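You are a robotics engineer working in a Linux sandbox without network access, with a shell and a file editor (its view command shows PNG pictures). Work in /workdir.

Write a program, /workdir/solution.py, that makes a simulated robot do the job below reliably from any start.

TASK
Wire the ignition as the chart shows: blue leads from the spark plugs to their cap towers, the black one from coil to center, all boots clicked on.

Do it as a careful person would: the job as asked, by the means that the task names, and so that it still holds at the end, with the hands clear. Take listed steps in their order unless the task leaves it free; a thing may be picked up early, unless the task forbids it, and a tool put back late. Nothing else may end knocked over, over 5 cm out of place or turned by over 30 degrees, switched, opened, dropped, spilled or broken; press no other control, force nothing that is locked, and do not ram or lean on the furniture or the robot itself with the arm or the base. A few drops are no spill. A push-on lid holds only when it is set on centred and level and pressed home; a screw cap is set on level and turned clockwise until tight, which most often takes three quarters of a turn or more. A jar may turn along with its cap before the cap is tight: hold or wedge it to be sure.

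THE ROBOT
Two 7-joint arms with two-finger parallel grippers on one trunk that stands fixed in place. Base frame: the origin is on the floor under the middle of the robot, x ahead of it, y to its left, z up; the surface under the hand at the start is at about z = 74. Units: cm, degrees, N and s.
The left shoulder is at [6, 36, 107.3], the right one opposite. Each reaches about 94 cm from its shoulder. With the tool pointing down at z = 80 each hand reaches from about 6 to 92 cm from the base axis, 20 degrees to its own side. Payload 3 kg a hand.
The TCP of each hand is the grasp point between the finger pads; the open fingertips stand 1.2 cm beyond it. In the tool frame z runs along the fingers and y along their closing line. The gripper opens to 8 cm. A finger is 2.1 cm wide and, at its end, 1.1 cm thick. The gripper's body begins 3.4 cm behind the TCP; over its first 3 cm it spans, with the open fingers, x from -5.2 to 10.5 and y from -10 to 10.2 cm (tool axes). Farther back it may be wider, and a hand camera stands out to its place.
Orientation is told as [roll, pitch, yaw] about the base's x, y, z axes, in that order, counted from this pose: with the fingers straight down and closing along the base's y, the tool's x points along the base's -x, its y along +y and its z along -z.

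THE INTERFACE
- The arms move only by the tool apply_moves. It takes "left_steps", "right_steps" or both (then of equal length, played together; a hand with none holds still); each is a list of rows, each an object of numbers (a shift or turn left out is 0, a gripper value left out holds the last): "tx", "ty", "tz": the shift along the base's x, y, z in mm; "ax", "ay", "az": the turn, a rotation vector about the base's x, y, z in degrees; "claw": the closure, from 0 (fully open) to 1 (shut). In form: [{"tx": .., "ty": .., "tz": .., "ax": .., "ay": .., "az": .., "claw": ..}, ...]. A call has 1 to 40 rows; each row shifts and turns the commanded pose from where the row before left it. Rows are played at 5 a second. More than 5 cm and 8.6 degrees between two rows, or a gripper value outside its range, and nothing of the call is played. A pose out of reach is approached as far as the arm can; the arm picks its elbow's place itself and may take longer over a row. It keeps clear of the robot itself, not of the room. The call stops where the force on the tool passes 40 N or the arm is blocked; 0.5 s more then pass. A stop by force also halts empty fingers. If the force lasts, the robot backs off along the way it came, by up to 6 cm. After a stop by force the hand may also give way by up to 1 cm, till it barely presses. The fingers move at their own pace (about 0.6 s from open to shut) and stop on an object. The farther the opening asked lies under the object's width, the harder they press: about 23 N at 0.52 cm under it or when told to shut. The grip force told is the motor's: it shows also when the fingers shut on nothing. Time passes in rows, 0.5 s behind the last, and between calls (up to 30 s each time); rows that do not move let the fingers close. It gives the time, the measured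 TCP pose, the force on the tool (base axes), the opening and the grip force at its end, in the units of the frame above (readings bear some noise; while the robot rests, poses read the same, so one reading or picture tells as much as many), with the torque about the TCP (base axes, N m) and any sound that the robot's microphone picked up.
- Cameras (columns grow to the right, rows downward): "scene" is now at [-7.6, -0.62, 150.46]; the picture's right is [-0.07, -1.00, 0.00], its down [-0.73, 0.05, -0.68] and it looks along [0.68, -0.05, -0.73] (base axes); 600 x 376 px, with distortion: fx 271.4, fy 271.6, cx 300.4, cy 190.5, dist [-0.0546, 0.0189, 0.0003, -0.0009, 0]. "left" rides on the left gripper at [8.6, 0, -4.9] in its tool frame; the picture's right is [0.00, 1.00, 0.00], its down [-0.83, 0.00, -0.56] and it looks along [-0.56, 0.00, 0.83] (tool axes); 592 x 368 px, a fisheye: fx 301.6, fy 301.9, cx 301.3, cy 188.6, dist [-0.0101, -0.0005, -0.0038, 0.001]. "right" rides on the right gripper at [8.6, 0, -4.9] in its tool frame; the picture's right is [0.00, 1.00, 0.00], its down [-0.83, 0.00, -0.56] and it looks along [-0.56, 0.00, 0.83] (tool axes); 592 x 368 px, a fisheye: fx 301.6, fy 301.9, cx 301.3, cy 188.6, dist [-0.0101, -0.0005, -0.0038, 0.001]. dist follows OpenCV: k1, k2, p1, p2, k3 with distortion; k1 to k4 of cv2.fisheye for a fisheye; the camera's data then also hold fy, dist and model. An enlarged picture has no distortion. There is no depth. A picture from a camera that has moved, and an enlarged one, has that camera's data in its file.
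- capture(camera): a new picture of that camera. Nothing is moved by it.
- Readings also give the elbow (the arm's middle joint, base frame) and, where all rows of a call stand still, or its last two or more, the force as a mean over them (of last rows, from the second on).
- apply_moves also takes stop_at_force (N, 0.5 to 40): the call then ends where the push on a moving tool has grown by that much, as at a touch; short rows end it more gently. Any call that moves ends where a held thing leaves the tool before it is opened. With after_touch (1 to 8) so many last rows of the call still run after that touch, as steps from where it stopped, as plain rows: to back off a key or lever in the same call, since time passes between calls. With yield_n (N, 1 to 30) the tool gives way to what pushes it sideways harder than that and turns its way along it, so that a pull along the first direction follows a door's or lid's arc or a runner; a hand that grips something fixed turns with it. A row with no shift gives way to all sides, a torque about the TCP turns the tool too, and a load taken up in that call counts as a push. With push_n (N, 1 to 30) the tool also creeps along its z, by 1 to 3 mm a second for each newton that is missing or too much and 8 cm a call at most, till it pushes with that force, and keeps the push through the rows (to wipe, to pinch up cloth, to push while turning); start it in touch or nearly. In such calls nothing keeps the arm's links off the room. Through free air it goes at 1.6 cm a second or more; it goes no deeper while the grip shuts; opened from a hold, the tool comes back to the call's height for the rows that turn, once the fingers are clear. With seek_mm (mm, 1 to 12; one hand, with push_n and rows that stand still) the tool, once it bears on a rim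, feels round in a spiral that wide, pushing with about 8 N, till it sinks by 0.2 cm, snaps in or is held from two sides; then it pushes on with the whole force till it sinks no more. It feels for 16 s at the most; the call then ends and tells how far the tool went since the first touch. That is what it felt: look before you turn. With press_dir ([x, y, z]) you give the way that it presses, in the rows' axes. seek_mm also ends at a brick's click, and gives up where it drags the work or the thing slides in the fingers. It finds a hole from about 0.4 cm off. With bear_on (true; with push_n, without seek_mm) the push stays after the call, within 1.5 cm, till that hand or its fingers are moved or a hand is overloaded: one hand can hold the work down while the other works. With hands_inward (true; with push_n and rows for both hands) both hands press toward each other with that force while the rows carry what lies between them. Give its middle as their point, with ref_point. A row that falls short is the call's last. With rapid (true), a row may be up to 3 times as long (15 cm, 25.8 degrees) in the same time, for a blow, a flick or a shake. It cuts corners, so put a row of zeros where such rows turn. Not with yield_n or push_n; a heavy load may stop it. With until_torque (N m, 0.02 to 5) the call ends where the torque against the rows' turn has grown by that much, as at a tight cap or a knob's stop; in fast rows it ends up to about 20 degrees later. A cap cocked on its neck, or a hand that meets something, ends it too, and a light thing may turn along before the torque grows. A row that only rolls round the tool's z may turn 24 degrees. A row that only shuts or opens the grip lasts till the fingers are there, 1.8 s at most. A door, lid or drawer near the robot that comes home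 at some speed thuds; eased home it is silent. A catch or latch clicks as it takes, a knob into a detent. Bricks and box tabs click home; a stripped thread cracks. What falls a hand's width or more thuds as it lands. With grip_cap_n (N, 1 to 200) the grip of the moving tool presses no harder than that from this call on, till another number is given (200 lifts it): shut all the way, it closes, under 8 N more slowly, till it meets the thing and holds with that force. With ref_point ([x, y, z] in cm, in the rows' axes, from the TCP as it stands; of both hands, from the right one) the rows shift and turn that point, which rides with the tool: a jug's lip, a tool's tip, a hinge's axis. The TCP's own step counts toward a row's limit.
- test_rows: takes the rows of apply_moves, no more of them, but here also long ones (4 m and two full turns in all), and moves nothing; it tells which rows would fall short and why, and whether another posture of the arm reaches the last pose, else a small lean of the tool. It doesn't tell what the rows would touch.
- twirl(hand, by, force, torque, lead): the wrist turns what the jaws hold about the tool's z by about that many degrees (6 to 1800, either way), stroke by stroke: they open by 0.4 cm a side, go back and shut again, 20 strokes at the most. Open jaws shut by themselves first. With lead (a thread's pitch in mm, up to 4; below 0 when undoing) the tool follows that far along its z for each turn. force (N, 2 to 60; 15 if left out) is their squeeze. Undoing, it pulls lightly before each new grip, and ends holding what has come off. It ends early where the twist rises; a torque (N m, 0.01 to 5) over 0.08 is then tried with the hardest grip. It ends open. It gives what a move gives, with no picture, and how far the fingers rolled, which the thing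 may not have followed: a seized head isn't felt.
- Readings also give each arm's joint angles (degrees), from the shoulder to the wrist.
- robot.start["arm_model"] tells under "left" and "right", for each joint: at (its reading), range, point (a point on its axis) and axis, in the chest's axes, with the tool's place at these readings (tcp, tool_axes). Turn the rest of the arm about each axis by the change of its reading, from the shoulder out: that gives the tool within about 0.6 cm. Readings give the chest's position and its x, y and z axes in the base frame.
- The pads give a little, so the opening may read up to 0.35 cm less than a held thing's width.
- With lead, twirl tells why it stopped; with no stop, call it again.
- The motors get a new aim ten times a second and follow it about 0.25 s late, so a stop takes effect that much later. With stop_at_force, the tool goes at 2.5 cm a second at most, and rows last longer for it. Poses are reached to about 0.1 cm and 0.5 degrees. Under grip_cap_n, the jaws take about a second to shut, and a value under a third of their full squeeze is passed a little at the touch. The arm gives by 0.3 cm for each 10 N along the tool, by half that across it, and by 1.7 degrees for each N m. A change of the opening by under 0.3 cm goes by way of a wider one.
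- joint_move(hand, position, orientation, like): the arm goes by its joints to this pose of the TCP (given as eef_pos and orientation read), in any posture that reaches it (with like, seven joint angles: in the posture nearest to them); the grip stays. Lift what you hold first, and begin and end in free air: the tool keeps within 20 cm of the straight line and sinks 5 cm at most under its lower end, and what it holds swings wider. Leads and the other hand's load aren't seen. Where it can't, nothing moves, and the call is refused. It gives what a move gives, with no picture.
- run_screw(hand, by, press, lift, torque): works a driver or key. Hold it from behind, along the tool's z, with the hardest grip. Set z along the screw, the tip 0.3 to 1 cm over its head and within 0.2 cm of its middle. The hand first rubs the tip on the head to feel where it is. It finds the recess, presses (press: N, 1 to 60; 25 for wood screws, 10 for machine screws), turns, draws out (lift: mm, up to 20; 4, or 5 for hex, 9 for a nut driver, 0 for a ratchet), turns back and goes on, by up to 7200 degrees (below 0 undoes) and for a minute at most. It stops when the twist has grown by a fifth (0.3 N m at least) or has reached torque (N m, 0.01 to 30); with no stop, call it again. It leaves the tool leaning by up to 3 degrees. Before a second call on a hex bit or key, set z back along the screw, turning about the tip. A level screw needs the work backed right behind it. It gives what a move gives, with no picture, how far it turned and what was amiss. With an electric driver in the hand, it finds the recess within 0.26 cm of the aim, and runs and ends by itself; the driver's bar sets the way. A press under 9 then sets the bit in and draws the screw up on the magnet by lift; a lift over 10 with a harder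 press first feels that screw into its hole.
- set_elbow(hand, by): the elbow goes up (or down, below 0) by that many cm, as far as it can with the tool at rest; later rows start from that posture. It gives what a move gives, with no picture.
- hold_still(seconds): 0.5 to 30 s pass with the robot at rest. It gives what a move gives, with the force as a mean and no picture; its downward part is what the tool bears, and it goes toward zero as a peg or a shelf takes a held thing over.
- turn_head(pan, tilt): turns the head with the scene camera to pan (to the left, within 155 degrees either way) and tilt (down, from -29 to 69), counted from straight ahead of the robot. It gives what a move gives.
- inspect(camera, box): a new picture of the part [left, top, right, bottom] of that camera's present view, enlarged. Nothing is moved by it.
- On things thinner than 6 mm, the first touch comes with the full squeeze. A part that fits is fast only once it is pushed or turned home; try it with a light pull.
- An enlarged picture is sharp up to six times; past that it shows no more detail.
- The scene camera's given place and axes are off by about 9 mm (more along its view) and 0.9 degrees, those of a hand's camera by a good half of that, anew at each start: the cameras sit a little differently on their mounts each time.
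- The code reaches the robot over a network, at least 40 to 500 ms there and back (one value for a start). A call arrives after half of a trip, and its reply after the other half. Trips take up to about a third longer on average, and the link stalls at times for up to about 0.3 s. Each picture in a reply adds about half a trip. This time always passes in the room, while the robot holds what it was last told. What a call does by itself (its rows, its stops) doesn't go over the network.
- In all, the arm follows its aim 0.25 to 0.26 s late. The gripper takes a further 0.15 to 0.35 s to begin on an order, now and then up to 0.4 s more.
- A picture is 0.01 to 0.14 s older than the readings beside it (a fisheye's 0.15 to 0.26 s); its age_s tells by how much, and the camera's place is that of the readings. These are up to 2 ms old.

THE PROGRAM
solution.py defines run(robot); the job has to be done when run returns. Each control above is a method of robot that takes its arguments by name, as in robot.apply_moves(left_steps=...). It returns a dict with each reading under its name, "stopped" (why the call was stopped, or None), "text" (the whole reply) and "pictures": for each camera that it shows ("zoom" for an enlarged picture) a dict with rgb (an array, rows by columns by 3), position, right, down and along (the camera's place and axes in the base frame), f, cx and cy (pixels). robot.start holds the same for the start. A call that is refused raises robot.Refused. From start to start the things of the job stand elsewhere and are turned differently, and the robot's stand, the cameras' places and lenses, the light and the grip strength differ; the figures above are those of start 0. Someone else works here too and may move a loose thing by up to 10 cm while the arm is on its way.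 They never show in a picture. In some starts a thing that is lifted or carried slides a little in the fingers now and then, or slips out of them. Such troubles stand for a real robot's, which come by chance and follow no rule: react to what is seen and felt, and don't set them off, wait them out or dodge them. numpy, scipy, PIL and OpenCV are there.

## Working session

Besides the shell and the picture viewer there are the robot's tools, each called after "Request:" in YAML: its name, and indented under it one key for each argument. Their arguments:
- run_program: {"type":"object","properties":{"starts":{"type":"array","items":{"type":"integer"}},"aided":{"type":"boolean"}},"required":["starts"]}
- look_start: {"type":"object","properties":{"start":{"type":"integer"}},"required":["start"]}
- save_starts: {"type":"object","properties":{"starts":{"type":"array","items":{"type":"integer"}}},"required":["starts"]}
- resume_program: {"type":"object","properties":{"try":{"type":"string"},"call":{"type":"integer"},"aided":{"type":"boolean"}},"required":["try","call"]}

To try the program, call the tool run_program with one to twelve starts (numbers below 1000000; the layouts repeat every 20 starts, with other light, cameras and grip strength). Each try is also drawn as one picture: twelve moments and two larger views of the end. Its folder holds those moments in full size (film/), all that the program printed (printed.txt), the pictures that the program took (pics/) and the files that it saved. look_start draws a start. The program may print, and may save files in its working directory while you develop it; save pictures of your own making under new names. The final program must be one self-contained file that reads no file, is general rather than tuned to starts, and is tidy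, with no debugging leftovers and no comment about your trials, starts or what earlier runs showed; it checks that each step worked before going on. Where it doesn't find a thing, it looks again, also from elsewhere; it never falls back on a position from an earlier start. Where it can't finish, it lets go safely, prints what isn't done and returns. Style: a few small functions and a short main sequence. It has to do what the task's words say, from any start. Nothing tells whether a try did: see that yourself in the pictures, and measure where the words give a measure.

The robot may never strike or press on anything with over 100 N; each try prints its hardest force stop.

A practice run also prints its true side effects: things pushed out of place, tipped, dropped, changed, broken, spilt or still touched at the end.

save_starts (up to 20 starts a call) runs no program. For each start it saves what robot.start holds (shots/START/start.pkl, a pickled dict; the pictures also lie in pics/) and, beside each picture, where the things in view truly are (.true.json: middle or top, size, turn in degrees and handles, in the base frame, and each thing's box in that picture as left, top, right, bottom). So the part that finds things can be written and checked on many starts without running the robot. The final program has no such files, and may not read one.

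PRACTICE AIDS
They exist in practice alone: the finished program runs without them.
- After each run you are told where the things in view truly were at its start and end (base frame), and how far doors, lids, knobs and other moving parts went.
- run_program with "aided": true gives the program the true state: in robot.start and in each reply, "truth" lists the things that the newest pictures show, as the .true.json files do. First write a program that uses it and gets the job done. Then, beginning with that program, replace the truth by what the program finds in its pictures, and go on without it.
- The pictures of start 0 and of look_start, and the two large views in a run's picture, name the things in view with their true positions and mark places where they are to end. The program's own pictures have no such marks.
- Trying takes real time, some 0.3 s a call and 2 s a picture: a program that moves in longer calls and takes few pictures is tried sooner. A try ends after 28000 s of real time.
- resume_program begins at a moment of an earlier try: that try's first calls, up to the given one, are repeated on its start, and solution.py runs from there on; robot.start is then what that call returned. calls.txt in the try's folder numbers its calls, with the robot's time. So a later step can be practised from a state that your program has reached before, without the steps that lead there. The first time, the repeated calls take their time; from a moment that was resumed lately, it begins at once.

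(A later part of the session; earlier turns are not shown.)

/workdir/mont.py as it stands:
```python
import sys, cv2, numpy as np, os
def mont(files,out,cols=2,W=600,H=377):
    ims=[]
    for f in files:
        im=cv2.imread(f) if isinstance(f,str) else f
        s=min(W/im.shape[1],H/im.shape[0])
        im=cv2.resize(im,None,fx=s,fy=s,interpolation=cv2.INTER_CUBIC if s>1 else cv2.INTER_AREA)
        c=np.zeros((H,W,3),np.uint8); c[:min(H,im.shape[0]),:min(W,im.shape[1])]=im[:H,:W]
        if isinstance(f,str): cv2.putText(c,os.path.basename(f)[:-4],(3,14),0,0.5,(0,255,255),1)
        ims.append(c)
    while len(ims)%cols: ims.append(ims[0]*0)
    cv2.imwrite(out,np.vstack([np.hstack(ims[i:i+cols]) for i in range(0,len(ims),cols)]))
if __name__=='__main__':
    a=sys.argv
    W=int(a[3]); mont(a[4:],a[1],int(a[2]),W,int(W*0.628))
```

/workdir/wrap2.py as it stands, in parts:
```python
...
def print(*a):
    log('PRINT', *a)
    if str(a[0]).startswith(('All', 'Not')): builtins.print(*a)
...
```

```bash
cd /workdir && python3 - <<'E'
import glob, cv2
from mont import mont
S=[8013,8114,8215,8316,8417,8518,8619,8720,8807,8903]
for k,part in enumerate((S[:6],S[6:])):
    ims=[]
    for s in part:
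        f=sorted(glob.glob(f'runs/048_start{s}/pics/*_zoom.png'))[-1]
        im=cv2.imread(f); print(s,f,im.shape)
        cv2.putText(im,str(s),(3,22),0,.8,(0,255,255),2); ims.append(im)
    mont(ims,f'fin_{k}.jpg',3 if k==0 else 2,640 if k==0 else 800,520 if k==0 else 600)
E
for s in 8013 8114 8215 8316 8417 8518 8619 8720 8807 8903; do cmp solution.py runs/048_start$s/solution.py; echo == $s; tail -4 runs/048_start$s/printed.txt; done; ls runs/048_start8013/film
```

```text
8013 runs/048_start8013/pics/625_zoom.png (377, 600, 3)
8114 runs/048_start8114/pics/726_zoom.png (592, 592, 3)
8215 runs/048_start8215/pics/630_zoom.png (592, 592, 3)
8316 runs/048_start8316/pics/625_zoom.png (377, 600, 3)
8417 runs/048_start8417/pics/628_zoom.png (592, 592, 3)
8518 runs/048_start8518/pics/627_zoom.png (377, 600, 3)
8619 runs/048_start8619/pics/627_zoom.png (592, 592, 3)
8720 runs/048_start8720/pics/629_zoom.png (592, 592, 3)
8807 runs/048_start8807/pics/681_zoom.png (592, 592, 3)
8903 runs/048_start8903/pics/624_zoom.png (377, 600, 3)
== 8013
All seven leads are clicked on.
== 8114
lead 6: the left hand needs a better grip
coil lead: the right hand lost its boot
coil lead: there is no room to take that boot
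All seven leads are clicked on.
== 8215
All seven leads are clicked on.
== 8316
All seven leads are clicked on.
== 8417
All seven leads are clicked on.
== 8518
All seven leads are clicked on.
== 8619
All seven leads are clicked on.
== 8720
All seven leads are clicked on.
== 8807
coil lead: the right hand lost its boot
coil lead: the right hand needs a better grip
All seven leads are clicked on.
== 8903
All seven leads are clicked on.
00_0s.png
01_57s.png
02_115s.png
03_171s.png
04_302s.png
05_394s.png
06_467s.png
07_562s.png
08_657s.png
09_694s.png
10_812s.png
11_891s.png
```

View /workdir/fin_0.jpg

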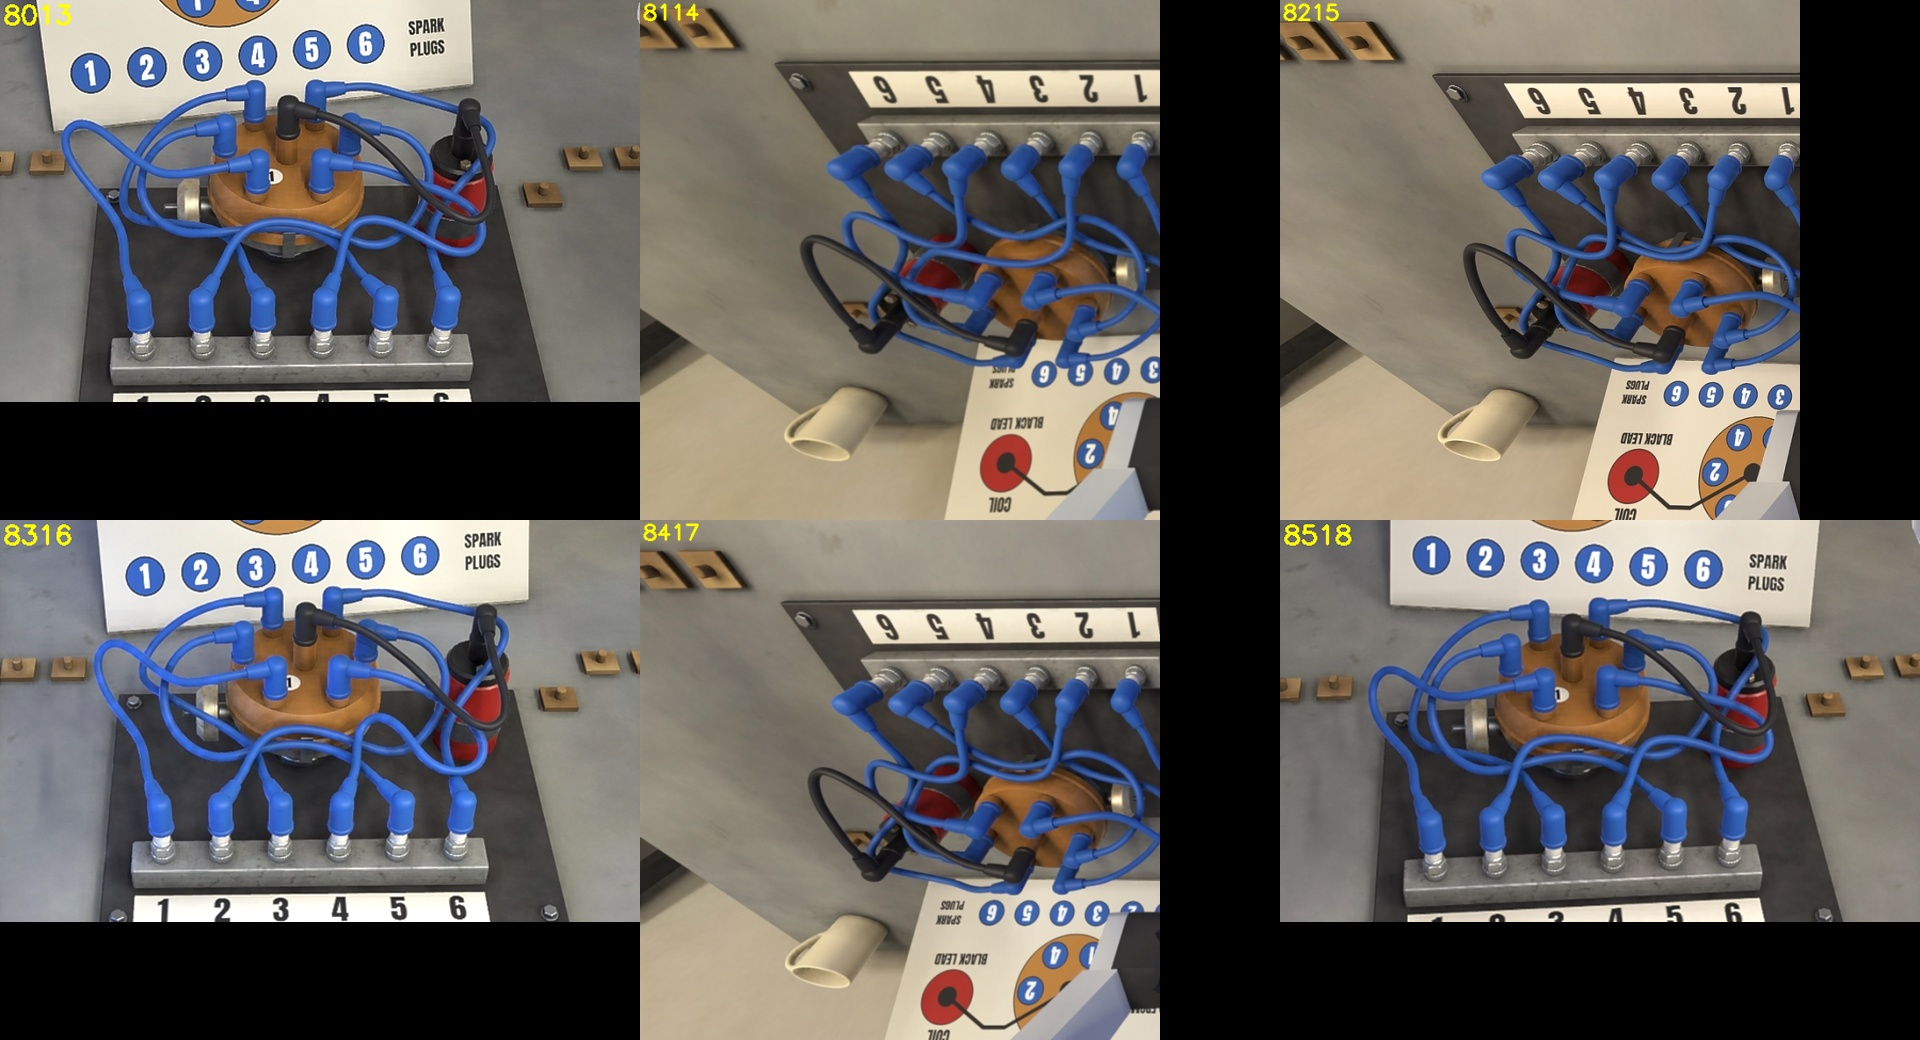

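View /workdir/fin_1.jpg

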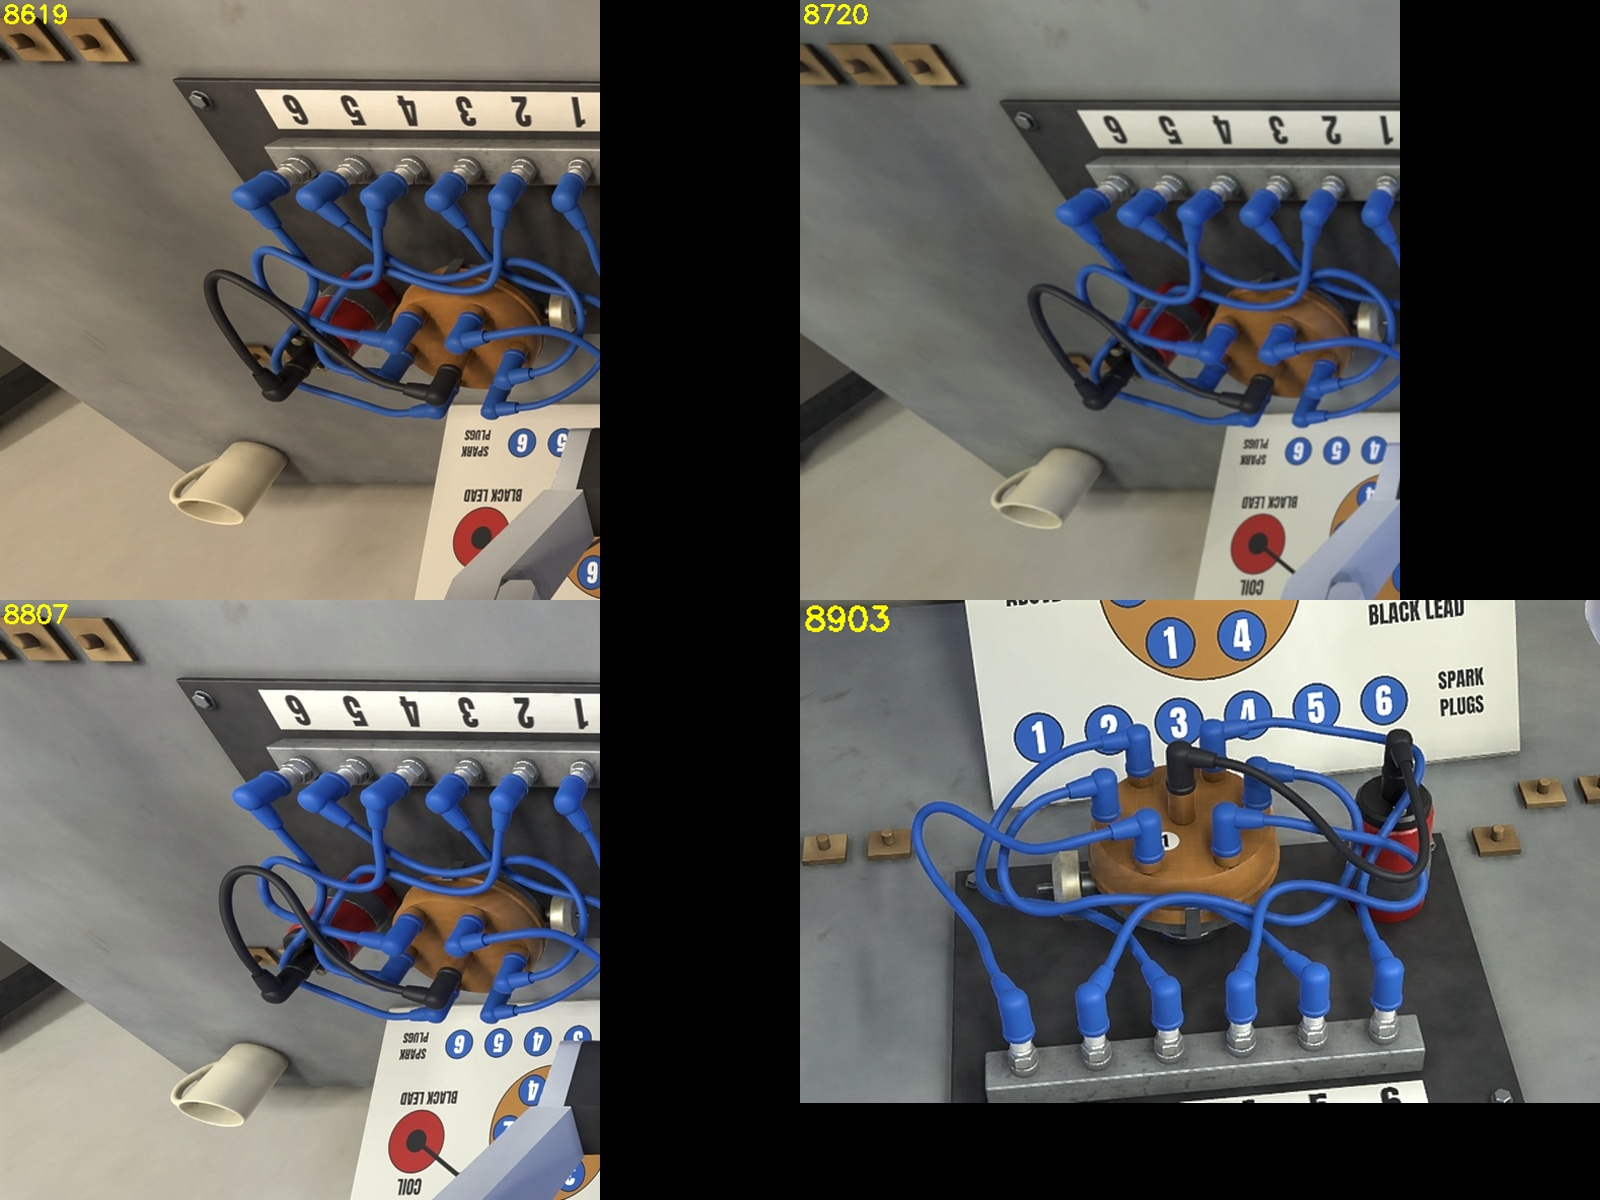

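```bash
cd /workdir && for s in 8013 8114 8215 8316 8417 8518 8619 8720 8807 8903; do echo == $s; cat runs/048_start$s/printed.txt; done; grep -nE "open\(|pickle|imread|imwrite|truth|np\.load" solution.py | head; grep -n "thud" runs/048_start*/calls.txt | head
```

```text
== 8013
All seven leads are clicked on.
== 8114
lead 6: the left hand lost its boot
lead 6: the left hand needs a better grip
coil lead: the right hand lost its boot
coil lead: there is no room to take that boot
All seven leads are clicked on.
== 8215
All seven leads are clicked on.
== 8316
All seven leads are clicked on.
== 8417
All seven leads are clicked on.
== 8518
All seven leads are clicked on.
== 8619
All seven leads are clicked on.
== 8720
All seven leads are clicked on.
== 8807
coil lead: the right hand lost its boot
coil lead: the right hand needs a better grip
All seven leads are clicked on.
== 8903
All seven leads are clicked on.
```

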